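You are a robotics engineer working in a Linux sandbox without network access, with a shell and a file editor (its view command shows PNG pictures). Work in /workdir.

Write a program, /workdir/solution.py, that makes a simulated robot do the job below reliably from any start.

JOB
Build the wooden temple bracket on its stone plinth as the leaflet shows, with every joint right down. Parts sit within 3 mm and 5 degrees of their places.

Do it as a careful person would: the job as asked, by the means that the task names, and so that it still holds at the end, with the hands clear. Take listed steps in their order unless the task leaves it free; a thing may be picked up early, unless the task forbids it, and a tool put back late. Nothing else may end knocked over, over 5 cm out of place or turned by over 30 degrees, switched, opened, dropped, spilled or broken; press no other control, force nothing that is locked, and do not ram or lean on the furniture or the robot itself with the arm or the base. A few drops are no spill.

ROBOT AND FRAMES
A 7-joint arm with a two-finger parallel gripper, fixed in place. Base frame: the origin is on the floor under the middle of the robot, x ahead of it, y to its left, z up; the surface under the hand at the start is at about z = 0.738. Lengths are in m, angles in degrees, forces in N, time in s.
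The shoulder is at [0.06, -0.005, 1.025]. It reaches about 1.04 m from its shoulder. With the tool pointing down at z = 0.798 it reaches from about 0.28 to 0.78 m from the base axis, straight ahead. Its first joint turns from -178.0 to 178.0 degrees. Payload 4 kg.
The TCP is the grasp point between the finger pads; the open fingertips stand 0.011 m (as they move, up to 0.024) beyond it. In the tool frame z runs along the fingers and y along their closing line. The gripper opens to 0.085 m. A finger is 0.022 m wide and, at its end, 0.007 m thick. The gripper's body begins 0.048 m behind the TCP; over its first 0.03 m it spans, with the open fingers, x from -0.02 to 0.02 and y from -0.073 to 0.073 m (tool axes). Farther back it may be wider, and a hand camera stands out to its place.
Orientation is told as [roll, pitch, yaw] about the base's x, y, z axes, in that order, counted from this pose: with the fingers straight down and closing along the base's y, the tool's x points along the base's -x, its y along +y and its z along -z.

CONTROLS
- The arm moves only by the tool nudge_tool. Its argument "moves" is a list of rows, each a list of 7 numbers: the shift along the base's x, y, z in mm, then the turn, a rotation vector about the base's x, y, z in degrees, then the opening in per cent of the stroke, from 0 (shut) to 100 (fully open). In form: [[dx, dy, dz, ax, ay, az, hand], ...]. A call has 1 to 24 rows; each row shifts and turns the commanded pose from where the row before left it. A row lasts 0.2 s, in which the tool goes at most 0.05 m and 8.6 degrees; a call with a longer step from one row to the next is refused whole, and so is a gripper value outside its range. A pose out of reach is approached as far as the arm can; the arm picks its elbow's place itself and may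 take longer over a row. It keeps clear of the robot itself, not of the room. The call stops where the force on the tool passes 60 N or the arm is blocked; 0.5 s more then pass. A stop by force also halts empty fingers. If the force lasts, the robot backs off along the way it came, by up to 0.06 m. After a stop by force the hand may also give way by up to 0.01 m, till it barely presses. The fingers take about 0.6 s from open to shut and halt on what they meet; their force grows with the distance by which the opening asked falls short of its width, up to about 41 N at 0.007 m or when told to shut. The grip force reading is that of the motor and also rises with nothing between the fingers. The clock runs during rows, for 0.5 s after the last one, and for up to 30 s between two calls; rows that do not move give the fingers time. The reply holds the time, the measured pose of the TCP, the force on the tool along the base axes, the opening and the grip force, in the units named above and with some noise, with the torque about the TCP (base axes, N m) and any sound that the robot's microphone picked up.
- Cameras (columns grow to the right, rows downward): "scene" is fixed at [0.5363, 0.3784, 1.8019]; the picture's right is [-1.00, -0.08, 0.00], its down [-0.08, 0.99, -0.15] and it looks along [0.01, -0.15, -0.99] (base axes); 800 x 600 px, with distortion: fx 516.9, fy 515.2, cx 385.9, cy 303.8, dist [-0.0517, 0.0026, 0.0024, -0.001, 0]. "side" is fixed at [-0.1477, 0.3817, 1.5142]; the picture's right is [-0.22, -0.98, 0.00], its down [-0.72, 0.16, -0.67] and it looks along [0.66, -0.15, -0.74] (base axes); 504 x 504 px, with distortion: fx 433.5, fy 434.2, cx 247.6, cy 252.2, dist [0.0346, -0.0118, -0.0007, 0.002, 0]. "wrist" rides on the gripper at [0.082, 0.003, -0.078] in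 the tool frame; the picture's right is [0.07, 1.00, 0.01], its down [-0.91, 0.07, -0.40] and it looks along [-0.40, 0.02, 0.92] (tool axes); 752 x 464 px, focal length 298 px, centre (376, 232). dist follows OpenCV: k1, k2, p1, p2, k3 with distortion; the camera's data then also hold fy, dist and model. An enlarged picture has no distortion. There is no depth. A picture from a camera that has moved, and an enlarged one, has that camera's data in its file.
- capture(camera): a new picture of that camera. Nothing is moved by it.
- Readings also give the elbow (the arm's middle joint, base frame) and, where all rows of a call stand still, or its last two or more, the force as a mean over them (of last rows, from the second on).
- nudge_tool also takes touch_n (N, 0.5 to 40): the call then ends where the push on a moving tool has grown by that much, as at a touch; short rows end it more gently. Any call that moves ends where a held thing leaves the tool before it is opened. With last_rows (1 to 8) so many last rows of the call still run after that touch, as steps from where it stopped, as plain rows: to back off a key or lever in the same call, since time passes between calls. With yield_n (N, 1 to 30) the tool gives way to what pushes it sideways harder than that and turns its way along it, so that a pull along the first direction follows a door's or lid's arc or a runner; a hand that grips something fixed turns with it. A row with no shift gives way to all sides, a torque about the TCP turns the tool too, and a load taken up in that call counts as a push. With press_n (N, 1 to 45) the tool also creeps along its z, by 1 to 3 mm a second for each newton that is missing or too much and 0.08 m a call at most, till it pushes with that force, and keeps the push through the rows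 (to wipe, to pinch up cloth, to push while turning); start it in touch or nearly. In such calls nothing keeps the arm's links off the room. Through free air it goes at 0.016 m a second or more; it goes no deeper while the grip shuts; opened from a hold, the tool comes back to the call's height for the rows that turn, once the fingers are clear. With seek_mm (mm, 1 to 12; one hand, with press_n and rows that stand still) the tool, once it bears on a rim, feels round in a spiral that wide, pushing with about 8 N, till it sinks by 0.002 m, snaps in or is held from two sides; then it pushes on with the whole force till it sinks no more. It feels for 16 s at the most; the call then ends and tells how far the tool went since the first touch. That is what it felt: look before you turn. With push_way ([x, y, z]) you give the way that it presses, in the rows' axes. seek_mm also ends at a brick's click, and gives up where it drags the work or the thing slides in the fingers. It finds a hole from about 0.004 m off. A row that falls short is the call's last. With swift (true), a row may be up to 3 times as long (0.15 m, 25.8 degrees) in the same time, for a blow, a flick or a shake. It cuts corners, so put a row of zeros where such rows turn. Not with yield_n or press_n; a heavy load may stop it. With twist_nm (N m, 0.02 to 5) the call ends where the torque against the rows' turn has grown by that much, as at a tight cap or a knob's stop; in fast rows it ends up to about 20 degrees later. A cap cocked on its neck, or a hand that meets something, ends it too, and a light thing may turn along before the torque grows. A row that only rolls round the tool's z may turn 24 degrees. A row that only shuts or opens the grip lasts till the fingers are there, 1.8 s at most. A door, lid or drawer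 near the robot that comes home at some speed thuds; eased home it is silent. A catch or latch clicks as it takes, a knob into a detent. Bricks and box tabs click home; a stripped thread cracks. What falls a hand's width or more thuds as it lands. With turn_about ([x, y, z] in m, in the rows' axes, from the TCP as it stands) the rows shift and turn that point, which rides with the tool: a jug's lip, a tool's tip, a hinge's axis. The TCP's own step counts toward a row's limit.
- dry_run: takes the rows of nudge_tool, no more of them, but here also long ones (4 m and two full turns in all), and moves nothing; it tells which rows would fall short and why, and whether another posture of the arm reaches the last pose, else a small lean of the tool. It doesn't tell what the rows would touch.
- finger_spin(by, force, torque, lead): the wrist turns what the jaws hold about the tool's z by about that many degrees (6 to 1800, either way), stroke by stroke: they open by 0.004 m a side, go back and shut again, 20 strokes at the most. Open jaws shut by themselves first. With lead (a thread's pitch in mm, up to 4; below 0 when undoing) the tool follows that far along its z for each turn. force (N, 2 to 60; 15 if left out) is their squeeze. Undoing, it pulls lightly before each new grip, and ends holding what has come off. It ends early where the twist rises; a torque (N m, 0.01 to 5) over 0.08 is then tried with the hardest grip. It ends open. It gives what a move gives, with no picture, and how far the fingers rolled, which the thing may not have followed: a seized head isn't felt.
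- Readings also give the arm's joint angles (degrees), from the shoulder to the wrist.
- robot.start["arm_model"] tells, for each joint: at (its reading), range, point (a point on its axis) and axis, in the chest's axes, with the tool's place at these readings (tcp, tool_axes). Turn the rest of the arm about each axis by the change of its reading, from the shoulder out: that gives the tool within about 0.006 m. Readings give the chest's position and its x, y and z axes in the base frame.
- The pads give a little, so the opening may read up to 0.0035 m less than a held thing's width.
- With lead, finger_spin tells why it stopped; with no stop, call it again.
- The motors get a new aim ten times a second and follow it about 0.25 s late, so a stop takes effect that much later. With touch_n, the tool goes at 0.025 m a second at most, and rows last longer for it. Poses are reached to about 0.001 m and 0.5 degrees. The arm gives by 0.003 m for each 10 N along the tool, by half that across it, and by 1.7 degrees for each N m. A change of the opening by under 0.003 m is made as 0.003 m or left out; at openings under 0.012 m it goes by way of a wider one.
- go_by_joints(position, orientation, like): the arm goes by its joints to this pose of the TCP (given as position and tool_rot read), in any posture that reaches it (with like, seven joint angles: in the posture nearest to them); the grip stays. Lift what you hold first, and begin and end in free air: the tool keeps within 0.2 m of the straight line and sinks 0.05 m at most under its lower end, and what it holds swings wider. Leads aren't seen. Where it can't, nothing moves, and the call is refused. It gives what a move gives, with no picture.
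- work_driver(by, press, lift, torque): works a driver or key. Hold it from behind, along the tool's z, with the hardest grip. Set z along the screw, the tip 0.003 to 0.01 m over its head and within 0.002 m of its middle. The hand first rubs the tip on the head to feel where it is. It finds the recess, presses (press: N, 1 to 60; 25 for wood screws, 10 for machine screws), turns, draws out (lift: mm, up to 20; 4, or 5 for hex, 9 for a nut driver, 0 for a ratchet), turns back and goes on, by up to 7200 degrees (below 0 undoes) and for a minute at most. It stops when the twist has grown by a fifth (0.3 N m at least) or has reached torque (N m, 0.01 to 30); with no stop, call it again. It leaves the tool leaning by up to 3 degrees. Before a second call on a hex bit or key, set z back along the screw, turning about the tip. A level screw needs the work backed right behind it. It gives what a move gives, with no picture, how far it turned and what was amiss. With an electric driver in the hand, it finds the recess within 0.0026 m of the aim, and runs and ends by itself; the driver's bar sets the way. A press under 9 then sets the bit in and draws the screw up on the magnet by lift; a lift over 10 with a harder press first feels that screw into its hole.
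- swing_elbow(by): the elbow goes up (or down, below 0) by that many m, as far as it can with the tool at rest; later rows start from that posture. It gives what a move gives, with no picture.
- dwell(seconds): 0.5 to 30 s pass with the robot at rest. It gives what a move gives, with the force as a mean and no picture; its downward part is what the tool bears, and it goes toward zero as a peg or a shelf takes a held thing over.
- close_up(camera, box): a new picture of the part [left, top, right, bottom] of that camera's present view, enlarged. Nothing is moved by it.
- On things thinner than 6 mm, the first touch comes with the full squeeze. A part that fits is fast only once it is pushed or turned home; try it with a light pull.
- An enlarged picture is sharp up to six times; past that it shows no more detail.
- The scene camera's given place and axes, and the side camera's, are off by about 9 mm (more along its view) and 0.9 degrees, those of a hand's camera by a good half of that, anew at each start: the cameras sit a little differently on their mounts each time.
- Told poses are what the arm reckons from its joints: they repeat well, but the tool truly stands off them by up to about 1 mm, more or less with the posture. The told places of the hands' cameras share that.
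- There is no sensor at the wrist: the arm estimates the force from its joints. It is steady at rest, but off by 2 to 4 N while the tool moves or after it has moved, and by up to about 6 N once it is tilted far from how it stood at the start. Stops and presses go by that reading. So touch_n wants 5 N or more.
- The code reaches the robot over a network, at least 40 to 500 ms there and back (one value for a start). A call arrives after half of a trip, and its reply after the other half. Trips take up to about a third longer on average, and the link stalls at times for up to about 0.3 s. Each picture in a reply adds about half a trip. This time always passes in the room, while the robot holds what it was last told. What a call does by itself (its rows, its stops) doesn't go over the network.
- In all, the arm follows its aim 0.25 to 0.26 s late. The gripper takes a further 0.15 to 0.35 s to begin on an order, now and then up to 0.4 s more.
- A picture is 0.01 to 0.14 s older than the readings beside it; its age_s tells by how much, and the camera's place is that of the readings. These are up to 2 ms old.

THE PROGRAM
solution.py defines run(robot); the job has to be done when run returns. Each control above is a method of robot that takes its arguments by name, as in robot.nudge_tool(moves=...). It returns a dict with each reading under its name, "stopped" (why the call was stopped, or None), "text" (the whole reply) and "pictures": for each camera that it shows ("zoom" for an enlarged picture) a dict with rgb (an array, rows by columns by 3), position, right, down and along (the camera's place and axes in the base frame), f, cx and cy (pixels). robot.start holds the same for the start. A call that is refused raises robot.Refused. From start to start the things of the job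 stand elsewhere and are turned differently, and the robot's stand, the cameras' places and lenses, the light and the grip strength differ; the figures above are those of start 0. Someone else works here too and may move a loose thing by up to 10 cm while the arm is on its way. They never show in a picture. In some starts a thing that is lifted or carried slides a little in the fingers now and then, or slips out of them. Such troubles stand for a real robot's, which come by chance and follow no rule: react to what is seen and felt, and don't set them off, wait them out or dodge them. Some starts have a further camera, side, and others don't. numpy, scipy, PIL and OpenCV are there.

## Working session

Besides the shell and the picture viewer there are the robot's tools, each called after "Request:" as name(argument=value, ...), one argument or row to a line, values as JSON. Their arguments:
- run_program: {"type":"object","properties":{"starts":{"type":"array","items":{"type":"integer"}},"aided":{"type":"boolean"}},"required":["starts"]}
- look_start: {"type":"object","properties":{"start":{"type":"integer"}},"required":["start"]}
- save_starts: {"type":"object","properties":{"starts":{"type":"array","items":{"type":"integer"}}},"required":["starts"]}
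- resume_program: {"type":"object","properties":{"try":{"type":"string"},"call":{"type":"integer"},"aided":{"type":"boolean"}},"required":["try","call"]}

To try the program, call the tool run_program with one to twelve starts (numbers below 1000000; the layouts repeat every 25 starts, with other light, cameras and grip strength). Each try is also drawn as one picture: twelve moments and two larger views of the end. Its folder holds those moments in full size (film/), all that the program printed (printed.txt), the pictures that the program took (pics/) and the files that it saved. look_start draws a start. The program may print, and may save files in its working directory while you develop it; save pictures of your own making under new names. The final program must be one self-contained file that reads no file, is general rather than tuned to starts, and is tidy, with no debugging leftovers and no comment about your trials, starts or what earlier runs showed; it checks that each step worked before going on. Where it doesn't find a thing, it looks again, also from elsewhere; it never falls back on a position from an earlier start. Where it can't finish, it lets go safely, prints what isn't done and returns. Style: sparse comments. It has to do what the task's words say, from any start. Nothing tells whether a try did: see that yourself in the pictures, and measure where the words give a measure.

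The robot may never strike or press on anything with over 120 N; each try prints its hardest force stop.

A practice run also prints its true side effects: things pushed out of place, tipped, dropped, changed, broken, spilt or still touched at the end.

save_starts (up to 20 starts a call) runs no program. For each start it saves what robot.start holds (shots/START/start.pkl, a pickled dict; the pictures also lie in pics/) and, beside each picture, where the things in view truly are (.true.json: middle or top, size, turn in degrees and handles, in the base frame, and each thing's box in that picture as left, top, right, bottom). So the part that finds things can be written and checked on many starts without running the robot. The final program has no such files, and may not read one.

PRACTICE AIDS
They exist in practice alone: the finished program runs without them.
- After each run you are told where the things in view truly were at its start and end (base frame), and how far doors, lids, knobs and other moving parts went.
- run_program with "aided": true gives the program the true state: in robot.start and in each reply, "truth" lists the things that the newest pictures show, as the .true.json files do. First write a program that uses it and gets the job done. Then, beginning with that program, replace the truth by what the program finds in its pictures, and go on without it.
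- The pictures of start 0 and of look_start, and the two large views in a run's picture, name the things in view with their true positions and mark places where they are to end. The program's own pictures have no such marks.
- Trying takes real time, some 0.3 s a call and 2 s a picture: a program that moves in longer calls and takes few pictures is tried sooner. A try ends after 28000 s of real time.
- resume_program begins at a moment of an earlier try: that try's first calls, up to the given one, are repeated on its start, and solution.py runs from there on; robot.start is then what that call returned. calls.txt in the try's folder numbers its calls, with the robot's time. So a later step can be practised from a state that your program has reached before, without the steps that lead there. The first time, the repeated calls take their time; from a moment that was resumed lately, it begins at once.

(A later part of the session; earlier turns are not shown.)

```bash
cd /workdir; cat src/g_build.py
```

```text
HOVER, DRAW = 24.0, 130.0
PATIENCE = 28


def sweep(tool):
    """The shift by which a hand that has tipped a bar on its edge pushes it over."""
    return -24 * unit(tool[:3, 2] * (1, 1, 0)) * (abs(tool[2, 1]) > 0.4)


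class Builder(Site):
    def placing(self, space, held, width, seat, margin):
        """The least cost of seating a part that is held so, and the part's pose for it."""
        options = []
        for pose in alike(self.nominal(seat)):
            tool = pose @ inverse(held)
            lean = space.workable(tool, seat.entry + 4, 8) if tool[2, 2] < -0.65 else None
            if lean is not None and not space.blocked(tool := self.arm.leaned(tool, 8), width + 7, margin):
                options.append((0.6 * lean + (abs(self.arm.posture(tool)[1]) / 300) ** 2, pose))
        return min(options, key=lambda option: option[0], default=None)

    def picking(self, space, grasp):
        """The further cost of taking a part so, or None if the hand can't. From under the eaves it draws it out."""
        tool, load = grasp.tool, grasp.part.at(grasp.hold)
        if space.sunk(tool, grasp.width + 4, 0.5) or space.workable(tool, grasp.depth + HOVER) is None:
            return None
        cost = 3 * sum(np.abs(apply(tool - other, box([0], (0, 50), (0, -50)))).max() < 20 for other in self.shunned)
        grasp.way, grasp.gap = Z, space.room(tool, grasp.width, load, 500 * Z)
        if grasp.gap:
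            return cost + 8 / grasp.gap ** 2
        grasp.way = -tool[:3, 2]
        out = grasp.backed(DRAW)
        if grasp.way[2] > 0.97 or space.workable(out, 30) is None or space.blocked(out, grasp.width + 14, 3, load):
            return None
        grasp.gap = space.room(tool, grasp.width, load, DRAW * grasp.way)
        return grasp.gap and cost + 3 + 8 / grasp.gap ** 2

    def plan_direct(self, part, seat, instead=None, also=()):
        space, later = self.space(instead or part), self.space(instead or part, also)

        def judge(grasp):
            cost = self.in_sight(grasp) and self.picking(later, grasp)
            placing = cost and self.placing(space, grasp.hold, grasp.width, seat, 1.2)
            return placing and (cost + placing[0], placing[1])

        return cheapest([grasp for grasp in grasps(part) if grasp.hold[2, 2] < -0.65], judge)

    def in_sight(self, grasp):
        """Whether the camera sees an end, peg or notch of a bar that is held so, even after a slide."""
        shape, view = grasp.part.shape, self.arm.preview("wrist", np.eye(4))
        marks = shape.points[shape.sharp & (np.abs(shape.ways[:, 1]) > 0.9) & (shape.points[:, 2] > shape.body.high[2] - 1)]
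        marks = grasp.part.at(grasp.hold).world(marks)
        return not shape.is_bar or ((marks[:, 0] > 12) & view.shows(marks + 12 * X)).any()

    def free_spots(self, space, grasp, attitude):
        """Places on the table where a part can be set down from this grasp, the nearest first."""
        kind, centre, opening = grasp.part.kind, self.plinth.pose[:3, 3], grasp.width + 4
        if space.sunk(laid(kind, self.scale, attitude, centre).pose @ inverse(grasp.hold), opening, 1.5):
            return
        spots = centre + box(span(400, 20), span(400, 20), [0])
        away, out = np.linalg.norm(spots - centre, axis=1), np.linalg.norm((spots - self.arm.shoulder)[:, :2], axis=1)
        room = cKDTree(space.points[:, :2]).query(spots[:, :2])[0]
        costs = np.linalg.norm(spots - grasp.part.centre, axis=1) + 0.3 * away + 0.7 * np.abs(out - 560)
        costs -= 5 * np.minimum(room, grasp.part.radius + 40)
        good = (self.area.find_simplex(spots[:, :2]) >= 0) & (away > 170) & (out < 740) & (room > 24)
        for spot in spots[good][np.argsort(costs[good])][:60]:
            for yaw in sorted(span(165, 15), key=abs):
                part = laid(kind, self.scale, turn(yaw * Z) @ attitude, spot)
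                tool = part.pose @ inverse(grasp.hold)
                poses = [tool, frame(sweep(tool)) @ tool] if sweep(tool).any() else [tool]
                if (all(space.workable(pose, 40) is not None for pose in poses)
                        and not space.passage(envelope(kind, self.scale), part.pose, 14, 500 * Z)
                        and not any(space.blocked(raised(pose, 4), opening, 5) for pose in poses)):
                    yield part

    def plan_staging(self, part, also=()):
        """A grasp and a place on the table where the part lies more upright, or can be taken better."""
        space = self.space(part)
        seat = next(seat for seat in self.seats if seat.kind == part.kind and not seat.part)

        def rights(grasp):
            there = laid(part.kind, self.scale, grasp.attitudes()[0], self.plinth.pose[:3, 3])
            return (tilt_of(there.pose) < tilt_of(grasp.part.pose) - 20 and self.picking(space, grasp)
                    and not space.sunk(there.pose @ inverse(grasp.hold), grasp.width + 4, 1.5))

        def handy(there):
            if self.is_ready(there):
                return self.plan_direct(there, seat, part, also)[1]
            return abs(wrap(tilt_of(there.pose), 90)) > 20 or any(map(rights, grasps(there)))

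        def judge(grasp):
            if cost := self.picking(space, grasp):
                for attitude in grasp.attitudes()[:1 if self.is_ready(part) else None]:
                    for there in filter(handy, itertools.islice(self.free_spots(space, grasp, attitude), 0, 60, 5)):
                        return cost + (tilt_of(attitude) - tilt_of(grasp.attitudes()[0])) / 4, there
            return None

        options = [grasp for grasp in grasps(part) if grasp.attitudes()]
        for grasp in options:
            grasp.cost += tilt_of(grasp.attitudes()[0]) / 4
        return cheapest(options, judge)

    def locate(self, part):
        """Looks closely at a loose part."""
        view = self.arm.look(part.bounds, border=22)
        twin, others = part.at(part.pose), [p for p in self.parts if p is not part]
        search([view], loose(twin, 1, 1), [7, 7, 0, 0, 0, 3 if part.shape.is_bar else 10], 1.2, others)
        fit([view], [twin], [loose(twin, 3, 5, 0.5, 0.1)], others)
        DEBUG and DEBUG('locate', part.kind, twin.centre - part.centre, twin.quality, view=view, parts=[twin])
        if twin.quality < 0.7:
            raise Trouble(f"the {part.kind} is not where it was")
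        part.pose = twin.pose

    def see_held(self, view, others=()):
        """Measures how the part sits in the fingers."""
        tool, held = self.arm.pose, self.held
        if self.arm.opening < 4:
            raise Trouble(f"the {held.kind} has slipped out")
        pads = tool @ frame((fingertip(self.arm.opening) - 7) * Z)
        spin = 4 if held.kind == "column" else 0
        trials = []
        for reach, pitch in ((1.5, 0), (9, 0), (9, -9), (9, 9), (12, -20), (12, 20)):
            part = held.at(pads @ turn(pitch * Y) @ inverse(pads) @ tool @ held.pose)
            search([view], Freedom([part], pads, [1] * 6), [reach, 1, reach, 0, min(reach, 6), 0], reach / 9 + 0.6, others)
            fit([view], [part], [Freedom([part], pads, [1, 0.5, 1, 0.15, 1, 0.25]),
                                 Freedom([part], part.pose, [0, 0, 0, 0, 0, spin])], others)
            trials.append(part)
            if part.quality > 0.8:
                break
        part = max(trials, key=lambda p: p.quality + 0.05 * (p is trials[0]))
        DEBUG and DEBUG('held', (inverse(tool) @ part.pose)[:3, 3] - held.pose[:3, 3], turn_of(inverse(tool) @ part.pose @ inverse(held.pose)), [p.quality for p in trials], view=view if len(trials) > 1 else None, parts=[part])
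        if part.quality < 0.55:
            raise Trouble(f"the {held.kind} does not sit right in the fingers")
        held.pose = inverse(tool) @ part.pose
        return part

    def pick(self, grasp):
        arm, part = self.arm, grasp.part
        hover = grasp.depth + HOVER
        clear = DRAW if grasp.way[2] < 1 else hover
        self.travel(grasp.backed(clear), grasp.width + 2 * grasp.gap)
        try:
            if clear > hover:
                arm.home_in(grasp.backed(hover), 2, pace=15)
            self.locate(part)
            arm.home_in(grasp.backed(grasp.depth + 8), 0.8)
            if not arm.follow([grasp.tool], pace=4, touch_n=9):
                raise Trouble(f"the fingers met something at the {part.kind}")
            arm.grip(0)
            DEBUG and DEBUG('gripped', arm.opening, grasp.width, arm.force)
            if not -4.5 < arm.opening - grasp.width < 2:
                arm.grip(max(arm.opening, grasp.width) + 2 * grasp.gap)
                raise Trouble(f"the fingers missed the {part.kind}")
        except Trouble:
            self.lose(part)
            self.shunned.append(grasp.tool)
            arm.follow([grasp.backed(clear)], pace=15)
            raise
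        self.loose.remove(part)
        self.held, self.width = part.at(grasp.hold), arm.opening
        if not arm.follow([grasp.backed(14 if self.is_ready(part) and clear == hover else clear)], pace=7):
            raise Trouble(f"the {part.kind} did not come up")

    def rise(self, height, pace):
        poses = [self.arm.leaned(raised(self.arm.aim, z), 25) for z in np.linspace(0, height, 6)[1:]]
        self.arm.follow([pose for pose in poses if pose is not None], pace=pace, rest=1)

    def set_down(self, there):
        arm, tool = self.arm, there.pose @ inverse(self.held.pose)
        self.travel(raised(tool, 22))
        with contextlib.suppress(Trouble):
            self.see_held(arm.look(self.held.at(arm.pose @ self.held.pose).bounds), self.parts)
        tool, space = there.pose @ inverse(self.held.pose), self.space()
        if arm.opening < 4 or space.workable(tool, 22) is None or space.blocked(tool, self.width + 4, -1):
            raise Trouble(f"the {there.kind} has slid in the fingers")
        arm.home_in(raised(tool, 14), 1.5)
        arm.follow([tool], pace=2, rest=1, touch_n=7)
        arm.grip(arm.opening + (4 if sweep(tool).any() else 10))
        self.held = None
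        if sweep(tool).any():
            arm.follow([frame(sweep(tool)) @ arm.aim], pace=2, touch_n=9)
        self.rise(35, 10)
        self.loose.append(there)
        if not self.is_ready(there):
            self.lose(there)

    def see_tower(self, view, seats, others=()):
        """Brings the woodwork into line with a picture; tells whether it, and the parts in these seats, are in place."""
        twins = {seat: seat.part.at(seat.part.pose) for seat in self.seats[len(self.tower) > 1:] if seat.part}
        others = [*others, *self.loose] + [self.plinth] * (len(self.tower) > 1)
        group, axis = list(twins.values()), frame(self.plinth.centre)
        search([view], Freedom(group, axis, [1] * 6), [2, 2, 0, 0, 0, 0], 0.7, others)
        self.fit_tower([view], twins, [Freedom(group, axis, [0.7, 0.7, 0, 0, 0, 0.05])], others)
        quality = np.average([p.quality for p in group], weights=[p.evidence + 1e-6 for p in group])
        DEBUG and DEBUG('tower', group[-1].centre - self.tower[-1].centre, quality, [twins[s].quality for s in seats if s in twins], view=view, parts=group + others)
        if quality < 0.55 or any(twins[s].quality < 0.45 and twins[s].evidence > 25 for s in seats if s in twins):
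            return False
        for seat, twin in twins.items():
            seat.part.pose = twin.pose
        return True

    def sight(self, seat):
        """Sees the held part and its seat in one picture; gives the part and the picture."""
        part = self.held.at(self.arm.pose @ self.held.pose)
        view = self.arm.look(np.vstack([part.bounds, self.nominal(seat).bounds]), border=8 if part.shape.is_bar else 22)
        part = self.see_held(view, self.tower)
        DEBUG and DEBUG('  sight', (lambda T: (T[:3, 3], turn_of(T)))(inverse(nearest(alike(self.target(seat)), part.pose)) @ part.pose), 'F', self.arm.force)
        return part, view

    def goal(self, seat):
        """The target, turned that way round which suits the present hold."""
        placing = self.placing(self.space(), self.held.pose, self.width, seat, 0.0)
        if not placing:
            raise Trouble(f"the {seat.kind} can't be seated as it is held")
        return self.held.at(nearest(alike(self.target(seat)), placing[1]))

    def over(self, pose, height):
        tool = self.arm.leaned(raised(pose @ inverse(self.held.pose), height), 15, pose[:3, 3] + height * Z)
        if tool is None:
            raise Trouble("the seat is out of reach")
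        return tool

    def approach(self, seat):
        """Comes over the seat; a broad part stays a little back, so that the camera sees the tenon."""
        goal, space = self.goal(seat), self.space()
        tool = self.over(goal.pose, seat.entry * self.scale + 16)
        back = frame(-(goal.shape.high[0] + 8) * unit(tool[:3, 0] * (1, 1, 0))) @ tool
        if seat.step <= 3 and space.workable(back, 0) is not None and not space.blocked(back, self.width, 3, self.held):
            tool = back
        self.travel(tool)
        part, view = self.sight(seat)
        if not self.see_tower(view, seat.joints, [part]):
            self.doubt = True
            raise Trouble("the tower is not as it was")

    def eased(self, seat, goal):
        """The goal, brought a little towards square, so that the joints below come to the middle of their play."""
        nominal, along = self.nominal(seat), 0.4
        if seat.kind == "green beam":
            shifts = [below.part.centre - self.nominal(below).centre for below in self.seats if below.step == 10]
            nominal, along = nominal.at(frame(np.mean(shifts, axis=0)) @ nominal.pose), 2.5
        step = inverse(goal) @ nearest(alike(nominal), goal)
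        limits = np.array([along, 0.4, 0])
        return goal @ frame(np.clip(step[:3, 3], -limits, limits)) @ turn(np.clip(turn_of(step)[2], -0.5, 0.5) * Z)

    def lower(self, seat, offset, wiggle=0.9):
        """One try at the joint, that far off its middle; tells whether the part went right down."""
        arm, entry, bite = self.arm, seat.entry * self.scale, seat.bite * self.scale
        for _ in range(3):
            goal, before = self.goal(seat), self.held.bounds
            start = goal.pose @ frame(np.r_[offset, 0])
            arm.follow([self.over(start, entry + 8)], pace=15)
            arm.home_in(self.over(start, entry + 3), 0.6)
            self.sight(seat)
            if np.abs(apply(arm.pose, self.held.bounds) - apply(arm.pose, before)).max(0) @ (1, 1, 0.4) < 1:
                break
        # The part circles a little while the chamfers meet.
        poses = [self.over(start, bite + 1)]
        for k, share in enumerate(np.linspace(0.08, 1, 15)):
            sway = fan(np.zeros(3), [90 * k], [wiggle * min(1, 5 * share, 3 - 3 * share)])[0]
            poses.append(self.over(start @ frame(sway), bite + 0.5 - 4.5 * share))
        end = self.eased(seat, goal.pose)
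        arm.follow(poses + [self.over(end, 1), self.over(end, 0)], pace=3,
                   touch_n=8 if seat.model.pose[:2, 3].any() else 14, rest=1)
        part, view = self.sight(seat)
        self.trial = part.centre[2] - goal.centre[2], view, part  # DEBUG
        return part.centre[2] - goal.centre[2] < 2.5 and self.see_tower(view, seat.joints, [part])

    def insert(self, seat):
        arm = self.arm
        for _ in range(3):
            self.approach(seat)
            seat.tries += 1
            if self.lower(seat, fan(np.zeros(3), [135 * seat.tries], [0.8 * (seat.tries > 2)])[0, :2]):
                break
            DEBUG and DEBUG('TROUBLE', 'retry', seat.kind)
            self.rise(seat.entry + 8, 4)
        else:
            self.doubt = True
            raise Trouble(f"the {seat.kind} does not go down")
        part, target = self.held.at(arm.pose @ self.held.pose), self.target(seat)
        arm.grip(arm.opening + 7)
        self.held, seat.part = None, part.at(levelled(nearest(alike(part), target.pose)))
        seat.part.pose[2, 3] = target.pose[2, 3]
        self.rise(32, 10)
        self.check_seat(seat)

    def check_seat(self, seat):
        part = seat.part
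        view = self.arm.look(part.bounds, border=8 if part.shape.is_bar else 25)
        if not (self.see_tower(view, [seat, *seat.joints]) and self.sits(part, [view])):
            self.doubt = True
            raise Trouble(f"the {seat.kind} does not sit right")
        DEBUG and DEBUG('SEATED', seat.kind, self.nominal(seat).local(part.pose[:3, 3]), turn_of(inverse(self.nominal(seat).pose) @ part.pose)[2])
        # One of a green beam's laps is behind the hand, so it takes a look from all round.
        self.doubt = seat.kind == "green beam"

    def candidates(self, kind):
        return sorted((part for part in self.loose if part.kind == kind),
                      key=lambda part: np.linalg.norm((part.centre - self.plinth.centre)[:2]))

    def make_room(self):
        """Moves a part aside that the growing tower would shut in; tells whether there was one."""
        later = [seat for seat in self.seats if not seat.part]
        for k, seat in list(enumerate(later))[1:]:
            also = [self.nominal(other) for other in later[:k]]
            for part in self.candidates(seat.kind)[sum(p.kind == seat.kind for p in also):][:1]:
                space = self.space(part, also)
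                if not any(self.picking(space, grasp) and grasp.way[2] == 1 for grasp in grasps(part)):
                    DEBUG and DEBUG('=== make room', part.kind)
                    if self.stage(part, also):
                        return True
        self.rearranged = False
        return False

    def stage(self, part, also=()):
        _, grasp, there = self.plan_staging(part, also)
        DEBUG and DEBUG('=== staging', part.kind, part.centre, tilt_of(part.pose), grasp and (there.centre, tilt_of(there.pose), grasp.gap, grasp.depth, 180 - tilt_of(grasp.tool), grasp.way))
        if grasp:
            self.doubt = self.is_aloft(part)
            self.pick(grasp)
            self.set_down(there)
        return bool(grasp)

    def plan_drag(self, part):
        space = self.space(part)
        spots = part.world(part.shape.spots[0][1])
        top = np.r_[part.centre[:2], spots[np.linalg.norm((spots - part.centre)[:, :2], axis=1) < 16, 2].max()]
        inward = heading(self.arm.shoulder - top)
        tools = [pointing(top, inward + 180 + yaw, pitch) @ frame((11 * (pitch > 0), 0, -fingertip(0)))
                 for pitch in (0, 20, 40, 55) for yaw in sorted(span(150, 30), key=abs)]
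        tools = [tool for tool in tools if space.workable(tool, 30) is not None and not space.blocked(tool, 0, 1)]
        for length, way in itertools.product((35, 70, 120), sorted(span(165, 15), key=abs)):
            shift = fan(np.zeros(3), [inward + way], [length])[0]
            there = part.at(frame(shift) @ part.pose)
            if abs(way) > 45 and self.area.find_simplex(there.centre[:2]) < 0:
                continue
            if space.passage(envelope(part.kind, part.scale), part.pose, -2, shift):
                continue
            for tool in tools:
                if space.workable(frame(shift) @ tool, 30) is not None and not space.blocked(tool, 0, 1, ray=shift):
                    if any(self.picking(space, grasp) for grasp in grasps(there)):
                        return tool, shift
                    break
        return None

    def drag(self, part):
        """Draws a part that can't be gripped into the open, with the shut fingers on its top."""
        arm, plan = self.arm, self.plan_drag(part)
        DEBUG and DEBUG('=== drag', part.kind, part.centre, plan and (180 - tilt_of(plan[0]), plan[1]))
        if plan:
            tool, shift = plan
            self.travel(raised(tool, 25), 0)
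            arm.follow([raised(tool, -6)], pace=3, touch_n=7)
            arm.follow([frame(shift) @ arm.aim], pace=5, press_n=8, push_way=[0, 0, -1])
            arm.aim = arm.pose
            self.rise(30, 10)
            self.lose(part)
        return bool(plan)

    def handle(self, part, seat):
        """Seats a part, or else brings it a step nearer to that; tells whether there was a way."""
        if self.buried(part):
            return False
        grasp = part.kind == seat.kind and not self.is_aloft(part) and self.plan_direct(part, seat)[1]
        if not grasp:
            return self.stage(part)
        DEBUG and DEBUG('=== plan', seat.kind, part.centre, (grasp.gap, grasp.depth, 180 - tilt_of(grasp.hold), grasp.hold[:3, 3]))
        self.pick(grasp)
        self.insert(seat)
        return True

    def work_towards(self, seat):
        wanted = self.candidates(seat.kind)
        fallen = sorted((part for part in self.loose if not self.is_ready(part)), key=lambda part: -part.centre[2])
        neighbours = (other for part in wanted for other in self.loose if gap_between(part, other) < 16)
        if not (any(self.handle(part, seat) for part in fallen)
                or self.rearranged and self.make_room()
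                or any(self.handle(part, seat) for part in wanted if part not in fallen)
                or any(self.stage(other) for other in neighbours if other not in wanted + fallen)
                or any(self.drag(part) for part in wanted + fallen if not self.is_aloft(part))):
            for part in wanted:
                self.lose(part)
            self.hints.append(self.plinth.centre)
            raise Trouble(f"no {seat.kind} can be {'got at' if wanted else 'found'}")

    def put_aside(self):
        grasp = Grasp(self.held.at(self.arm.pose @ self.held.pose), self.arm.pose, self.width, 0, 0)
        for attitude in grasp.attitudes():
            for there in self.free_spots(self.space(), grasp, attitude):
                return self.set_down(there)
        raise Trouble(f"there is no room to put the {self.held.kind} down")

    def free_hand(self):
        if self.held:
            self.arm.follow([], rest=4)
            DEBUG and DEBUG('opening', self.arm.opening, self.width, self.arm.pose[:3, 3])
            if self.arm.opening > 4:
                return self.put_aside()
            self.hints.append(apply(self.arm.pose, self.held.centre))
            self.held = None

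    def recover(self):
        self.free_hand()
        if self.doubt:
            self.check_tower()
        if self.hints or self.searching:
            self.find_missing()

    def withdraw(self):
        arm = self.arm
        for _ in range(2):
                self.free_hand()
        if self.held:
            arm.follow([raised(arm.aim, self.table - arm.aim[2, 3])], pace=5, touch_n=7)
            arm.grip(arm.opening + 10)
            self.held = None
            self.rise(60, 10)
            self.travel(self.lookout(45), STROKE)

    def build(self):
        tallest, stalled, reason = 0, 0, None
        while stalled < PATIENCE:
            DEBUG and DEBUG('state', self)
            seat = next((seat for seat in self.seats if not seat.part), None)
            try:
                if self.area is None:
                    self.survey()
                elif self.held or self.doubt or self.hints or self.searching:
                    self.recover()
                elif seat:
                    self.work_towards(seat)
                else:
                    break
            except Exception as trouble:
                DEBUG and DEBUG('TROUBLE', trouble if isinstance(trouble, Trouble) else 'CRASH ' + repr(trouble) + traceback.format_exc())
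                reason = trouble
            stalled = 0 if len(self.tower) > tallest else stalled + 1
            tallest = max(tallest, len(self.tower))
        DEBUG and DEBUG('INSPECT', np.array([np.linalg.norm(s.part.centre - self.nominal(s).centre) for s in self.seats if s.part]))
        self.withdraw()
        DEBUG and DEBUG('END', sum(not seat.part for seat in self.seats))
        if left := [f"{seat.kind} (step {seat.step})" for seat in self.seats if not seat.part]:
            print(f"Not done: {', '.join(left)}. The last trouble: {reason}.")
```

Request:
run_program(
  starts=[10,15,23,24],
)

```text
start 10: the program ran to its end; ended at 1857 s after 987 calls; force stops 0; side effects: none; picture: runs/023_start10/film.png
truly, at the start (base frame, m): stone plinth middle [0.538, 0.29, 0.757], turned 180.0 degrees; round column middle [0.344, 0.206, 0.764], turned 54.0 degrees; large cross block middle [0.637, 0.027, 0.747], turned -153.0 degrees; short blue arm middle [0.322, 0.622, 0.748], turned -77.0 degrees; short green arm middle [0.315, 0.342, 0.747], turned -86.0 degrees; grooved block middle [0.592, -0.073, 0.742], turned 105.0 degrees; grooved block middle [0.721, 0.081, 0.742], turned -37.0 degrees; grooved block middle [0.453, -0.044, 0.742], turned 40.0 degrees; grooved block middle [0.577, 0.169, 0.742], turned 130.0 degrees; small cross block middle [0.592, 0.109, 0.742], turned 10.0 degrees; long blue arm middle [0.516, 0.577, 0.748], turned -179.0 degrees; long green arm middle [0.42, 0.474, 0.747], turned -9.0 degrees; grooved block middle [0.718, 0.155, 0.742], turned 54.0 degrees; grooved block middle [0.495, 0.052, 0.742], turned -6.0 degrees; grooved block middle [0.41, 0.096, 0.742], turned -46.0 degrees; grooved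 block middle [0.517, 0.144, 0.742], turned 147.0 degrees
truly, at the end (base frame, m): stone plinth middle [0.538, 0.29, 0.757], turned 180.0 degrees; round column middle [0.539, 0.29, 0.799], turned -90.0 degrees; large cross block middle [0.539, 0.29, 0.837], turned -90.0 degrees; short blue arm middle [0.538, 0.29, 0.856], turned -180.0 degrees; short green arm middle [0.539, 0.29, 0.856], turned 90.0 degrees; grooved block middle [0.539, 0.375, 0.913], turned 179.0 degrees; grooved block middle [0.625, 0.29, 0.913], turned -91.0 degrees; grooved block middle [0.539, 0.205, 0.913], turned -1.0 degrees; grooved block middle [0.494, 0.29, 0.875], turned 180.0 degrees; small cross block middle [0.539, 0.29, 0.875], turned -90.0 degrees; long blue arm middle [0.539, 0.29, 0.893], turned 180.0 degrees; long green arm middle [0.539, 0.29, 0.893], turned 90.0 degrees; grooved block middle [0.539, 0.246, 0.875], turned -90.0 degrees; grooved block middle [0.454, 0.29, 0.913], turned 90.0 degrees; grooved block middle [0.539, 0.335, 0.875], turned 90.0 degrees; grooved block middle [0.583, 0.29, 0.875], turned -180.0 degrees
307  the tower is not as it was
987 END 0

start 15: the program ran to its end; ended at 1393 s after 977 calls; force stops 0; side effects: none; picture: runs/023_start15/film.png
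truly, at the start (base frame, m): stone plinth middle [0.481, 0.308, 0.761], turned -31.0 degrees; round column middle [0.675, 0.181, 0.768], turned -147.0 degrees; large cross block middle [0.587, 0.378, 0.752], turned 84.0 degrees; short blue arm middle [0.4, 0.179, 0.752], turned 133.0 degrees; short green arm middle [0.196, 0.353, 0.752], turned -34.0 degrees; grooved block middle [0.783, 0.349, 0.748], turned 95.0 degrees; grooved block middle [0.813, 0.242, 0.748], turned -86.0 degrees; grooved block middle [0.732, 0.173, 0.748], turned 148.0 degrees; grooved block middle [0.566, 0.45, 0.748], turned 47.0 degrees; small cross block middle [0.704, 0.075, 0.748], turned -17.0 degrees; long blue arm middle [0.409, 0.386, 0.752], turned -135.0 degrees; long green arm middle [0.194, 0.57, 0.752], turned 57.0 degrees; grooved block middle [0.683, -0.027, 0.748], turned 61.0 degrees; grooved block middle [0.518, 0.094, 0.748], turned 161.0 degrees; grooved block middle [0.599, 0.286, 0.748], turned -175.0 degrees; grooved block middle [0.53, 0.194, 0.748], turned -58.0 degrees
truly, at the end (base frame, m): stone plinth middle [0.481, 0.308, 0.761], turned -31.0 degrees; round column middle [0.482, 0.309, 0.801], turned 149.0 degrees; large cross block middle [0.482, 0.309, 0.837], turned -122.0 degrees; short blue arm middle [0.483, 0.309, 0.854], turned 148.0 degrees; short green arm middle [0.482, 0.309, 0.854], turned 58.0 degrees; grooved block middle [0.413, 0.352, 0.908], turned 58.0 degrees; grooved block middle [0.525, 0.378, 0.908], turned -32.0 degrees; grooved block middle [0.55, 0.267, 0.908], turned 58.0 degrees; grooved block middle [0.504, 0.345, 0.873], turned 59.0 degrees; small cross block middle [0.482, 0.309, 0.873], turned 58.0 degrees; long blue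 arm middle [0.482, 0.309, 0.889], turned 148.0 degrees; long green arm middle [0.482, 0.309, 0.889], turned 58.0 degrees; grooved block middle [0.44, 0.241, 0.908], turned -32.0 degrees; grooved block middle [0.46, 0.273, 0.873], turned -122.0 degrees; grooved block middle [0.518, 0.287, 0.873], turned 148.0 degrees; grooved block middle [0.447, 0.331, 0.873], turned -32.0 degrees
 89  retry large cross block
977 END 0

start 23: the program ran to its end; ended at 2862 s after 1313 calls; force stops 0; side effects: none; picture: runs/023_start23/film.png
truly, at the start (base frame, m): stone plinth middle [0.508, 0.311, 0.767], turned 44.0 degrees; round column middle [0.627, 0.073, 0.774], turned -44.0 degrees; large cross block middle [0.834, 0.241, 0.759], turned -139.0 degrees; short blue arm middle [0.279, 0.331, 0.759], turned -16.0 degrees; short green arm middle [0.167, 0.398, 0.759], turned -54.0 degrees; grooved block middle [0.493, 0.135, 0.754], turned 159.0 degrees; grooved block middle [0.601, 0.114, 0.754], turned -136.0 degrees; grooved block middle [0.383, 0.231, 0.754], turned 11.0 degrees; grooved block middle [0.516, 0.188, 0.754], turned -138.0 degrees; small cross block middle [0.662, -0.012, 0.754], turned -26.0 degrees; long blue arm middle [0.277, 0.622, 0.759], turned -128.0 degrees; long green arm middle [0.436, 0.397, 0.759], turned 54.0 degrees; grooved block middle [0.859, 0.104, 0.754], turned 13.0 degrees; grooved block middle [0.758, 0.128, 0.754], turned 176.0 degrees; grooved block middle [0.752, 0.303, 0.754], turned -145.0 degrees; grooved block middle [0.732, -0.011, 0.754], turned 118.0 degrees
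truly, at the end (base frame, m): stone plinth middle [0.508, 0.311, 0.767], turned 44.0 degrees; round column middle [0.507, 0.311, 0.806], turned -136.0 degrees; large cross block middle [0.533, 0.362, 0.792], turned 152.0 degrees; short blue arm middle [0.539, 0.375, 0.8], turned 62.0 degrees; short green arm middle [0.54, 0.375, 0.8], turned -28.0 degrees; grooved block middle [0.512, 0.409, 0.808], turned -27.0 degrees; grooved block middle [0.589, 0.377, 0.807], turned 154.0 degrees; grooved block middle [0.537, 0.369, 0.843], turned -115.0 degrees; grooved block middle [0.563, 0.418, 0.759], turned 75.0 degrees; small cross block middle [0.547, 0.391, 0.808], turned -119.0 degrees; long blue arm middle [0.555, 0.408, 0.818], turned -115.0 degrees; long green arm middle [0.555, 0.408, 0.817], turned 154.0 degrees; grooved block middle [0.63, 0.387, 0.827], turned 68.0 degrees; grooved block middle [0.432, 0.122, 0.754], turned 110.0 degrees; grooved block middle [0.582, 0.466, 0.768], turned 156.0 degrees; grooved block middle [0.492, 0.454, 0.829], turned -112.0 degrees
134  retry large cross block
142  retry large cross block
150  retry large cross block
1063  unseat green beam 0.15
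1063  unseat blue beam 0.13
1063  unseat blue beam 0.14
TIME CAP

start 24: the program ran to its end; ended at 2023 s after 1048 calls; force stops 0; side effects: none; picture: runs/023_start24/film.png
truly, at the start (base frame, m): stone plinth middle [0.501, 0.373, 0.77], turned -128.0 degrees; round column middle [0.464, 0.213, 0.778], turned 61.0 degrees; large cross block middle [0.736, 0.108, 0.761], turned -109.0 degrees; short blue arm middle [0.3, 0.376, 0.761], turned -48.0 degrees; short green arm middle [0.119, 0.492, 0.761], turned 140.0 degrees; grooved block middle [0.736, 0.264, 0.755], turned -160.0 degrees; grooved block middle [0.652, 0.224, 0.755], turned 129.0 degrees; grooved block middle [0.667, 0.462, 0.755], turned -159.0 degrees; grooved block middle [0.615, 0.126, 0.755], turned 122.0 degrees; small cross block middle [0.816, 0.202, 0.755], turned 71.0 degrees; long blue arm middle [0.372, 0.553, 0.761], turned 51.0 degrees; long green arm middle [0.42, 0.469, 0.761], turned -154.0 degrees; grooved block middle [0.628, 0.062, 0.755], turned -110.0 degrees; grooved block middle [0.613, 0.285, 0.755], turned 175.0 degrees; grooved block middle [0.6, 0.51, 0.755], turned 135.0 degrees; grooved block middle [0.758, 0.336, 0.755], turned -24.0 degrees
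truly, at the end (base frame, m): stone plinth middle [0.501, 0.373, 0.77], turned -128.0 degrees; round column middle [0.501, 0.373, 0.815], turned -37.0 degrees; large cross block middle [0.501, 0.372, 0.854], turned -126.0 degrees; short blue arm middle [0.501, 0.372, 0.873], turned 54.0 degrees; short green arm middle [0.501, 0.372, 0.873], turned 144.0 degrees; grooved block middle [0.448, 0.301, 0.933], turned 142.0 degrees; grooved block middle [0.463, 0.4, 0.894], turned 144.0 degrees; grooved block middle [0.538, 0.345, 0.894], turned 144.0 degrees; grooved block middle [0.572, 0.319, 0.933], turned -128.0 degrees; small cross block middle [0.501, 0.372, 0.894], turned 144.0 degrees; long blue arm middle [0.501, 0.372, 0.912], turned 54.0 degrees; long green arm middle [0.5, 0.372, 0.912], turned -36.0 degrees; grooved block middle [0.429, 0.425, 0.933], turned 52.0 degrees; grooved block middle [0.473, 0.335, 0.894], turned 54.0 degrees; grooved block middle [0.528, 0.41, 0.894], turned 54.0 degrees; grooved block middle [0.553, 0.444, 0.933], turned -38.0 degrees
129  the hand was stopped on its way
1048 END 0
```

```bash
cd /workdir; cat src/f_site.py
```

```text
class Site:
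    """What is known of the table, the loose parts and the tower."""

    def __init__(self, arm):
        self.arm, self.seats = arm, leaflet()
        self.loose, self.held, self.clutter = [], None, np.zeros((0, 3))
        self.table, self.scale, self.area = 738.0, 1.0, None
        self.hints, self.shunned, self.refuted, self.palette = [], [], [], None
        self.doubt, self.rearranged, self.searching = False, True, False
        scene = arm.first["scene"]
        self.bearing = heading(scene.ground(scene.centre, self.table) - arm.shoulder)
        self.table_points = fan(np.r_[arm.shoulder[:2], self.table], self.bearing + span(26, 2), range(440, 700, 15))

    @property
    def plinth(self):
        return self.seats[0].part

    @property
    def tower(self):
        return [seat.part for seat in self.seats if seat.part]

    @property
    def parts(self):
        return self.tower + self.loose

    def missing(self):
        needed = collections.Counter(seat.kind for seat in self.seats if not seat.part)
        return needed - collections.Counter(part.kind for part in self.loose + [self.held] if part)

    def nominal(self, seat):
        pose = seat.model.pose
        return Part(seat.kind, self.plinth.pose @ frame(self.scale * pose[:3, 3], pose[:3, :3]), self.scale)

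    def target(self, seat):
        """Where a part must go to meet the parts below as they really sit, as square as their play allows."""
        part = self.nominal(seat)
        points = self.plinth.world([patch.mean(0) for patch in seat.joints.values()])
        motions = [lower.part.pose @ inverse(self.nominal(lower).pose) for lower in seat.joints]
        shifts = np.array([apply(motion, point) - point for motion, point in zip(motions, points)])
        levers = (points - points.mean(0)) * (1, 1, 0)
        if np.abs(levers).max() > 20:
            yaw = np.degrees(np.cross(levers, shifts)[:, 2].sum() / (levers ** 2).sum())
            play = 0.0 if "beam" in seat.kind else 0.3
        else:
            yaw, play = np.mean([turn_of(motion)[2] for motion in motions]), 2.0
        yaw -= np.clip(yaw, -play, play)
        return part.at(frame(shifts.mean(0)) @ about(points.mean(0), turn(yaw * Z)) @ part.pose)

    def space(self, without=None, also=()):
        clutter = self.clutter
        if self.searching:
            clutter = np.vstack([clutter] + [part.world(part.shape.skin[::8]) + 30 * Z for part in self.tower])
        points = [part.world(part.shape.skin) for part in self.parts + list(also) if part is not without]
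        points = np.vstack([np.zeros((0, 3))] + points)
        if without:
            points = points[envelope(without.kind, 1.0).distance(without.local(points)) > 0]
        return Space(self.arm, self.table, points, clutter)

    def buried(self, part):
        """Whether another part lies on this one or close over it."""
        points = np.vstack([other.world(other.shape.skin) for other in self.parts if other is not part])
        points = points[np.linalg.norm(points - part.centre, axis=1) < part.radius + 8]
        return part.shape.crossings(part.local(points), -8 * part.pose[2, :3], -1.5).any()

    def is_aloft(self, part):
        return part.centre[2] > self.table + 75

    def is_ready(self, part):
        return tilt_of(part.pose) < 3 and part.pose[2, 3] < self.table + 3

    def travel(self, goal, opening=None):
        arm, space = self.arm, self.space()
        if arm.strained:
            self.unwind(np.clip(heading(arm.aim[:3, 3] - arm.shoulder) - self.bearing, -50, 50))
        widest = arm.opening if opening is None else max(arm.opening, opening)
        try:
            poses = space.route(arm.aim, goal, widest, self.held)
        except Trouble:
            DEBUG and DEBUG('via')
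            azimuth = heading(goal[:3, 3] - arm.shoulder)
            via = pointing(fan(np.r_[arm.shoulder[:2], self.table + 290], [azimuth], [480])[0], azimuth)
            poses = space.route(arm.aim, via, widest, self.held) + space.route(via, goal, widest, self.held)
        opens = opening is not None and opening > arm.opening + 1
        if opens and not arm.follow([poses.pop(0)]) or not arm.follow(poses, opening, rest=2):
            raise Trouble("the hand was stopped on its way")

    def lookout(self, azimuth):
        """A pose high over the table's near side from which the hand's camera looks across it."""
        azimuth += self.bearing
        out = apply(turn(azimuth * Z), X)
        place = np.r_[self.arm.shoulder[:2], self.table + 300] + 450 * out
        return about(place, turn(30 * np.cross(out, Z))) @ pointing(place, azimuth - 90, 12)

    def unwind(self, azimuth):
        """Brings the arm from any posture to a lookout."""
        self.arm.follow([raised(self.arm.aim, max(self.table + 310 - self.arm.aim[2, 3], 0))])
        self.arm.jump(self.lookout(azimuth))

    def vantage(self, target, side, distance, slant):
        """A free pose from which the hand's camera sees the target from that side, or None."""
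        eye = target + distance * apply(turn(side * Z) @ turn(slant * Y), Z)
        space = self.space()
        for twist, off in itertools.product((0, 25, -25, 180, 90, -90), (20, 33, 8)):
            tool = turn((side + 180) * Z) @ DOWN @ turn(-slant * Y) @ turn(twist * Z) @ turn(off * Y)
            tool = frame(eye - apply(tool, self.arm.camera[:3, 3])) @ tool
            if space.workable(tool, 0) is not None and not space.blocked(tool, STROKE, 18):
                return tool
        return None

    def view_from(self, target, side, distance, slant):
        tool = self.vantage(target, side, distance, slant)
        if tool is None:
            return []
        self.travel(tool, STROKE)
        return [self.arm.picture("wrist")]

    def survey(self):
        arm, sweep = self.arm, []
        self.seats[0].part, self.loose = None, []
        self.unwind(-50)
        for azimuth in range(-50, 51, 10):
            arm.follow([self.lookout(azimuth)], STROKE, rest=2)
            sweep.append(arm.picture("wrist"))
        self.seats[0].part = find_plinth(sweep, self.table_points)
        if not self.plinth:
            raise Trouble("the plinth is not to be seen")
        self.clutter = find_clutter(sweep, self.table)
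        views = sweep + self.circle_plinth()
        self.calibrate_on_plinth(views)
        self.clutter = find_clutter(sweep, self.table)
        self.aim_fixed_cameras()
        self.look_round()
        self.calibrate_on_parts(views)
        self.find_front(views)
        self.clear_clutter(self.parts)
        area = Delaunay([part.centre[:2] for part in self.parts])
        for part in [part for part in self.loose if part.quality < 0.5]:
            self.lose(part)
        self.palette, self.area = Palette(views, self.parts, self.table_points), area
        self.find_missing()

    def clear_clutter(self, parts):
        for part in parts:
            self.clutter = self.clutter[(np.abs(part.local(self.clutter)) > part.shape.high + (14, 14, 45)).any(1)]
        self.clutter = crowded(self.clutter)

    def circle_plinth(self):
        centre, views = self.plinth.centre, []
        back = heading(self.arm.shoulder - centre)
        for side, distance, slant in ((-25, 290, 15), (-45, 220, 35), (-100, 230, 30), (-150, 300, 0),
                                      (-190, 220, 15), (-250, 230, 30), (-290, 300, 20), (-325, 220, 35)):
            views += self.view_from(centre, back + side, distance, slant)
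        return views

    def sight_plinth(self, view, reach):
        found = plinths_in(view, grey_of(view, self.table_points), self.plinth.pose[:3, 3], reach)
        return max(found, key=lambda part: part.quality, default=None)

    def calibrate_on_plinth(self, views):
        plinth, used = self.plinth, []
        for view in views:
            if seen := self.sight_plinth(view, 45):
                view.drift = plinth.centre - view.eye - (seen.centre - view.eye) * plinth.scale / seen.scale
                used.append(view)
        freedoms = [loose(plinth, 15, 3, 15), ScaleFreedom([plinth], 0.05),
                    MountFreedom(self.arm.mounts["wrist"], [5, 5, 7, 0.6, 0.6, 0.6])]
        fit(used, [plinth], freedoms + [DriftFreedom([view], 0.3) for view in used], rounds=(2.5, 1.5, 0.8, 0.4))
        DEBUG and DEBUG('plinth', len(used), plinth.quality, np.abs([view.drift for view in used]).max())
        if len(used) < 6 or views[-1] not in used or np.abs([view.drift for view in used]).max() > 3:
            raise Trouble("the views of the plinth don't agree")
        self.table, self.scale = plinth.pose[2, 3], plinth.scale

    def aim_fixed_cameras(self):
        self.travel(self.lookout(-45))
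        view = self.arm.picture("scene")
        if seen := self.sight_plinth(view, 80):
            aim_camera(view, seen.at(nearest(alike(seen), self.plinth.pose)).bounds, self.plinth.bounds)

    def calibrate_on_parts(self, views):
        seen = {part: part.centre for part in self.parts}
        for part in self.loose:
            settle(views, part, self.parts, 9)
        parts = [self.plinth] + [part for part in self.loose if part.quality > 0.55]
        freedoms = [Freedom(self.parts, np.eye(4), [0, 0, 3, 0, 0, 0]), ScaleFreedom(self.loose, 0.02),
                    ScaleFreedom([self.plinth], 0.02), MountFreedom(self.arm.mounts["wrist"], [3, 3, 3, 0.4, 0.4, 0.4])]
        freedoms += [loose(part, 3, 3) for part in parts] + [DriftFreedom([view], 0.15) for view in views]
        fit(views, parts, freedoms, self.parts, rounds=(1.2, 0.6, 0.4))
        self.table, self.scale = self.plinth.pose[2, 3], parts[-1].scale * 1.0025
        for part in self.parts:
            part.scale = self.scale
        aim_camera(self.arm.first["scene"], np.array([seen[p] for p in parts]), np.array([p.centre for p in parts]))
        DEBUG and DEBUG('calibrated', self.table, self.scale, np.sort([p.quality for p in self.loose]), self.missing())

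    def find_front(self, views):
        """Turns the plinth's frame so that the plaque faces its -y."""
        plinth = self.plinth
        for side, slant in [(None, 0)] + list(itertools.product(range(4), (40, 30))):
            if side is not None:
                views = self.view_from(plinth.centre, heading(plinth.pose[:, 0]) + 90 * side - 90, 260, slant)
            shares = np.nan_to_num(plaque_shares(plinth, views, self.table_points, self.loose))
            DEBUG and DEBUG('plaque', shares)
            if shares.max() > 0.6:
                plinth.pose = plinth.pose @ turn(90 * shares.argmax() * Z)
                return
        raise Trouble("the plinth's plaque is not to be seen")

    def lose(self, part):
        self.loose.remove(part)
        self.hints.append(part.centre)

    def views_of(self, centre, radius):
        """Three pictures of a place, from sides that lie far apart and have it in sight."""
        back, options, chosen, views = heading(self.arm.shoulder - centre) + 11 * len(self.refuted) % 30, [], [], []
        marks = centre + box(span(radius / 3, radius / 6), span(radius / 3, radius / 6), [0])
        for side, slant in itertools.product(range(-180, 180, 30), (15, 33, 48)):
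            for extra in (0, 60, 130):
                if (tool := self.vantage(centre, back + side, 165 + 0.7 * radius + extra, slant)) is not None:
                    view = self.arm.preview("wrist", tool)
                    merit = view.shows(marks, self.tower).mean() - extra / 500 - abs(slant - 33) / 70
                    options.append((merit, unit(view.eye - centre), side, tool))
                    break
        for _ in range(min(3, len(options))):
            chosen.append(max(options, key=lambda o: o[0] + 1.5 * min([0.8] + [np.linalg.norm(o[1] - c[1]) for c in chosen])))
        for *_, tool in sorted(chosen, key=lambda option: option[2]):
            self.travel(tool, STROKE)
            views.append(self.arm.look(fan(centre, range(0, 360, 30), [radius])))
        return views

    def check_loose(self, views, centre, radius):
        for part in [part for part in self.loose if np.linalg.norm(part.centre - centre) < radius]:
            twin = part.at(part.pose)
            settle(views, twin, [p for p in self.parts if p is not part], 4)
            if twin.evidence > 30 and twin.quality < (0.62 if part.shape.is_bar else 0.52):
                DEBUG and DEBUG('gone', part.kind, twin.quality, twin.evidence)
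                self.lose(part)
            elif twin.evidence > 30 and mismatch(twin, part) > 2:
                part.pose = twin.pose

    def refit(self, part, views):
        twin = part.at(part.pose)
        fit(views, [twin], [loose(twin, 2, 2, 2, 2)], [p for p in self.parts if p is not part])
        DEBUG and DEBUG('sits', part.kind, twin.quality, twin.evidence, twin.centre - part.centre, (twin.bounds - part.bounds)[:, 2].max())
        return twin

    def sits(self, part, views, least=0.6):
        """Whether a part of the tower is there and right down."""
        twin = self.refit(part, views)
        lifts = (twin.bounds - part.bounds)[:, 2]
        return twin.evidence < 20 or twin.quality > least and lifts.mean() < 2 and lifts.max() < 3.5

    def fit_tower(self, views, twins, freedoms, others, rounds=(1.0, 0.4)):
        """Fits stand-ins for the parts in some seats, each free within the play of its joints."""
        ties = [Tie(twins[upper], twins[lower], upper.model.local(patch), lower.model.local(patch))
                for upper in twins for lower, patch in upper.joints.items() if lower in twins]
        plays = [loose(twin, 1, 1.5) for seat, twin in twins.items() if seat.joints]
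        fit(views, list(twins.values()), freedoms + plays, others, rounds, ties)

    def follow_plinth(self, views):
        """Finds the plinth, and what stands on it, again if it has been pushed or moved."""
        def tried(motion):
            twins = {seat: seat.part.at(motion @ seat.part.pose) for seat in self.seats if seat.part}
            whole = Freedom(twins.values(), frame(twins[base].centre), [3, 3, 0, 0, 0, 2])
            return search(views, whole, [12, 12, 0, 0, 0, 6], 2.5), twins, whole

        base = self.seats[0]
        score, twins, whole = tried(np.eye(4))
        if score < 0.25:
            motions = [frame(shift) @ about(self.plinth.centre, turn(yaw * Z))
                       for shift in box(span(96, 24), span(96, 24), [0]) for yaw in span(36, 12)]
            _, twins, whole = max(map(tried, motions), key=lambda result: result[0])
        drifts = [DriftFreedom([view], 0.5) for view in views]
        self.fit_tower(views, twins, [whole] + drifts, self.loose, (2, 1, 0.4))
        DEBUG and DEBUG('  fitted', score, twins[base].centre - self.plinth.centre, [v.drift for v in views], [p.quality for p in whole.parts], view=views, parts=whole.parts)
        moved = mismatch(twins[base], self.plinth) > 2.5
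        if not moved or twins[base].quality > 0.45:
            back = (self.plinth.centre - twins[base].centre) * (not moved)
            for seat, twin in list(twins.items())[0 if moved else 1:]:
                seat.part.pose = frame(back) @ twin.pose
            for drift in drifts:
                drift.advance(back)

    def check_tower(self):
        """Strikes those parts off the tower, from the top down, that no longer sit in their places."""
        top = max(part.bounds[:, 2].max() for part in self.tower)
        views = self.views_of(np.r_[self.plinth.centre[:2], 0.2 * self.table + 0.8 * top], 145)
        self.follow_plinth(views)
        self.doubt = False
        for seat in self.seats[:0:-1]:
            above = [upper for upper in self.seats if upper.part and seat in upper.joints]
            if not seat.part or self.buried(seat.part) and seat.kind != "blue beam":
                continue
            # A part that is unaccounted for may hide some of this one.
            if not self.sits(seat.part, views, 0.33 if self.missing() else 0.6 if seat.part.shape.is_bar else 0.5):
                for other in above + [seat]:
                    self.unseat(other, views)
        return views

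    def unseat(self, seat, views):
        """Takes a part off the list of those seated; it counts as a loose one if it lies near its place."""
        part, seat.part = seat.part, None
        self.hints.append(part.centre)
        reach = [7, 4, 7, 10, 9, 3] if part.shape.is_bar else [4, 4, 7, 12, 12, 8]
        search(views, Freedom([part], frame(part.centre, part.pose[:3, :3]), [1] * 6), reach, 2.0, self.parts)
        twin = self.refit(part, views)
        DEBUG and DEBUG('TROUBLE', 'unseat', seat.kind, twin.quality)
        if twin.quality > 0.7:
            self.loose.append(twin)

    def wanted(self, colour):
        return [kind for kind in self.missing() if SHAPES[kind].colour == colour]

    def strays(self, views, colour, centre, radius):
        """Lumps that could be a missing part of this colour, the likeliest first."""
        def refusals(lump):
            return sum(np.linalg.norm(lump.mean(0) - place) < 25 for place in self.refuted)

        def oddness(lump):
            size = np.linalg.norm(lump.std(0)) * 3 ** 0.5
            misfit = min(abs(np.log(size / SHAPES[kind].radius)) for kind in self.wanted(colour))
            on_clutter = np.median(cKDTree(self.clutter).query(lump)[0]) < 15
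            return np.linalg.norm(lump.mean(0) - centre) + 150 * (misfit + on_clutter + refusals(lump))

        found = self.wanted(colour) and lumps(views, self.palette, colour, centre, radius, self.table, self.parts)
        return sorted((lump for lump in found if refusals(lump) < 3), key=oddness)

    def take_in(self, part):
        """Adds a part to the loose ones, laid square on the table where it very nearly is so."""
        up = part.pose[:3, np.abs(part.pose[2, :3]).argmax()]
        attitude = turn_between(up * np.sign(up[2]), Z) @ frame(axes=part.pose[:3, :3])
        square = laid(part.kind, self.scale, attitude, np.r_[part.centre[:2], self.table])
        for seat in self.seats:
            if not seat.part and seat.kind == part.kind and all(lower.part for lower in seat.joints):
                if mismatch(part, self.target(seat)) < 2:
                    seat.part = self.target(seat)
                    return
        self.rearranged = True
        self.loose.append(square if mismatch(part, square) < 1.8 else part)
        if len(self.tower) == 1:
            self.clear_clutter([part])
        DEBUG and DEBUG('FOUND', part.kind, part.centre, part.quality, tilt_of(part.pose), mismatch(part, square))

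    def examine(self, point):
        """Looks round a place for the parts that are missing."""
        centre = np.r_[point[:2], self.table + 40]
        views = self.views_of(centre, 200)
        self.check_loose(views, centre, 220)
        if np.linalg.norm(centre - self.plinth.centre) < 220:
            views += self.check_tower()
        for colour in HUES:
            for lump in self.strays(views, colour, centre, 220)[:3]:
                if self.wanted(colour):
                    radius = max(SHAPES[kind].radius for kind in self.wanted(colour)) + 30
                    self.examine_closely(colour, lump.mean(0), radius)

    def examine_closely(self, colour, centre, radius):
        views = self.views_of(centre, radius)
        while found := self.strays(views, colour, centre, radius + 10):
            kinds = self.wanted(colour)
            part = recognise(views, self.palette.grey, found[0], kinds, self.scale, self.table, self.parts)
            if not part:
                break
            self.take_in(part)
        if self.wanted(colour):
            self.refuted.append(centre)

    def find_missing(self):
        visited, self.searching = [], True
        for wide in (False, True):
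            if wide and self.missing():
                self.hints = self.look_round()[:4] + [self.plinth.centre]
            while self.hints and self.missing():
                point = self.hints.pop(0)
                if all(np.linalg.norm((point - other)[:2]) > 45 for other in visited):
                    DEBUG and DEBUG('examine', point, list(self.missing()))
                    visited.append(point)
                    self.examine(point)
        self.hints, self.searching = [], False

    def look_round(self):
        """Looks from above, with the arm to either side; gives places where missing parts may be, the likeliest first."""
        side = np.copysign(45, heading(self.arm.pose[:3, 3] - self.arm.shoulder) - self.bearing)
        first, places = self.plan(self.arm.first["scene"]), []
        for azimuth in (side, -side):
            self.travel(self.lookout(azimuth), STROKE)
            plan = self.look_from_above()
            for colour in filter(self.wanted, HUES):
                for patch in plan.patches(colour):
                    place, old = plan.place(patch.mean(0)), first.masks[colour][tuple(patch.T[::-1])].mean()
                    places.append((np.linalg.norm(place - self.plinth.centre) + 500 * old, place))
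            if not self.missing():
                break
        return [place for _, place in sorted(places, key=lambda p: p[0]) if 380 < np.hypot(*place[:2]) < 1050]

    def plan(self, view):
        return Plan(view, grey_of(view, self.table_points), self.plinth.pose[:3, 3] + 14 * Z, 620, self.parts, self.clutter)

    def look_from_above(self):
        whole, tiles = self.arm.picture("scene"), {}
        size = whole.size // 4

        def close_views(points):
            pixels = whole.project(points)
            low, high = np.clip([(pixels.min(0) - 4) // size, (pixels.max(0) + 4) // size], 0, 3)
            cells = list(itertools.product(*(range(int(a), int(b) + 1) for a, b in zip(low, high))))
            for cell in cells:
                if cell not in tiles:
                    tiles[cell] = self.arm.picture("scene", np.r_[size * cell, size * cell + size])
            return [tiles[cell] for cell in cells]

        plan = self.plan(whole)
        if self.area is None:
            found = identify(plan, close_views, self.missing(), self.scale, self.table, self.parts)
            for part in sorted(found, key=lambda p: -p.quality):
                if part.kind in self.missing():
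                    DEBUG and DEBUG('found', part.kind, part.centre, part.quality)
                    self.loose.append(part)
        return plan
```

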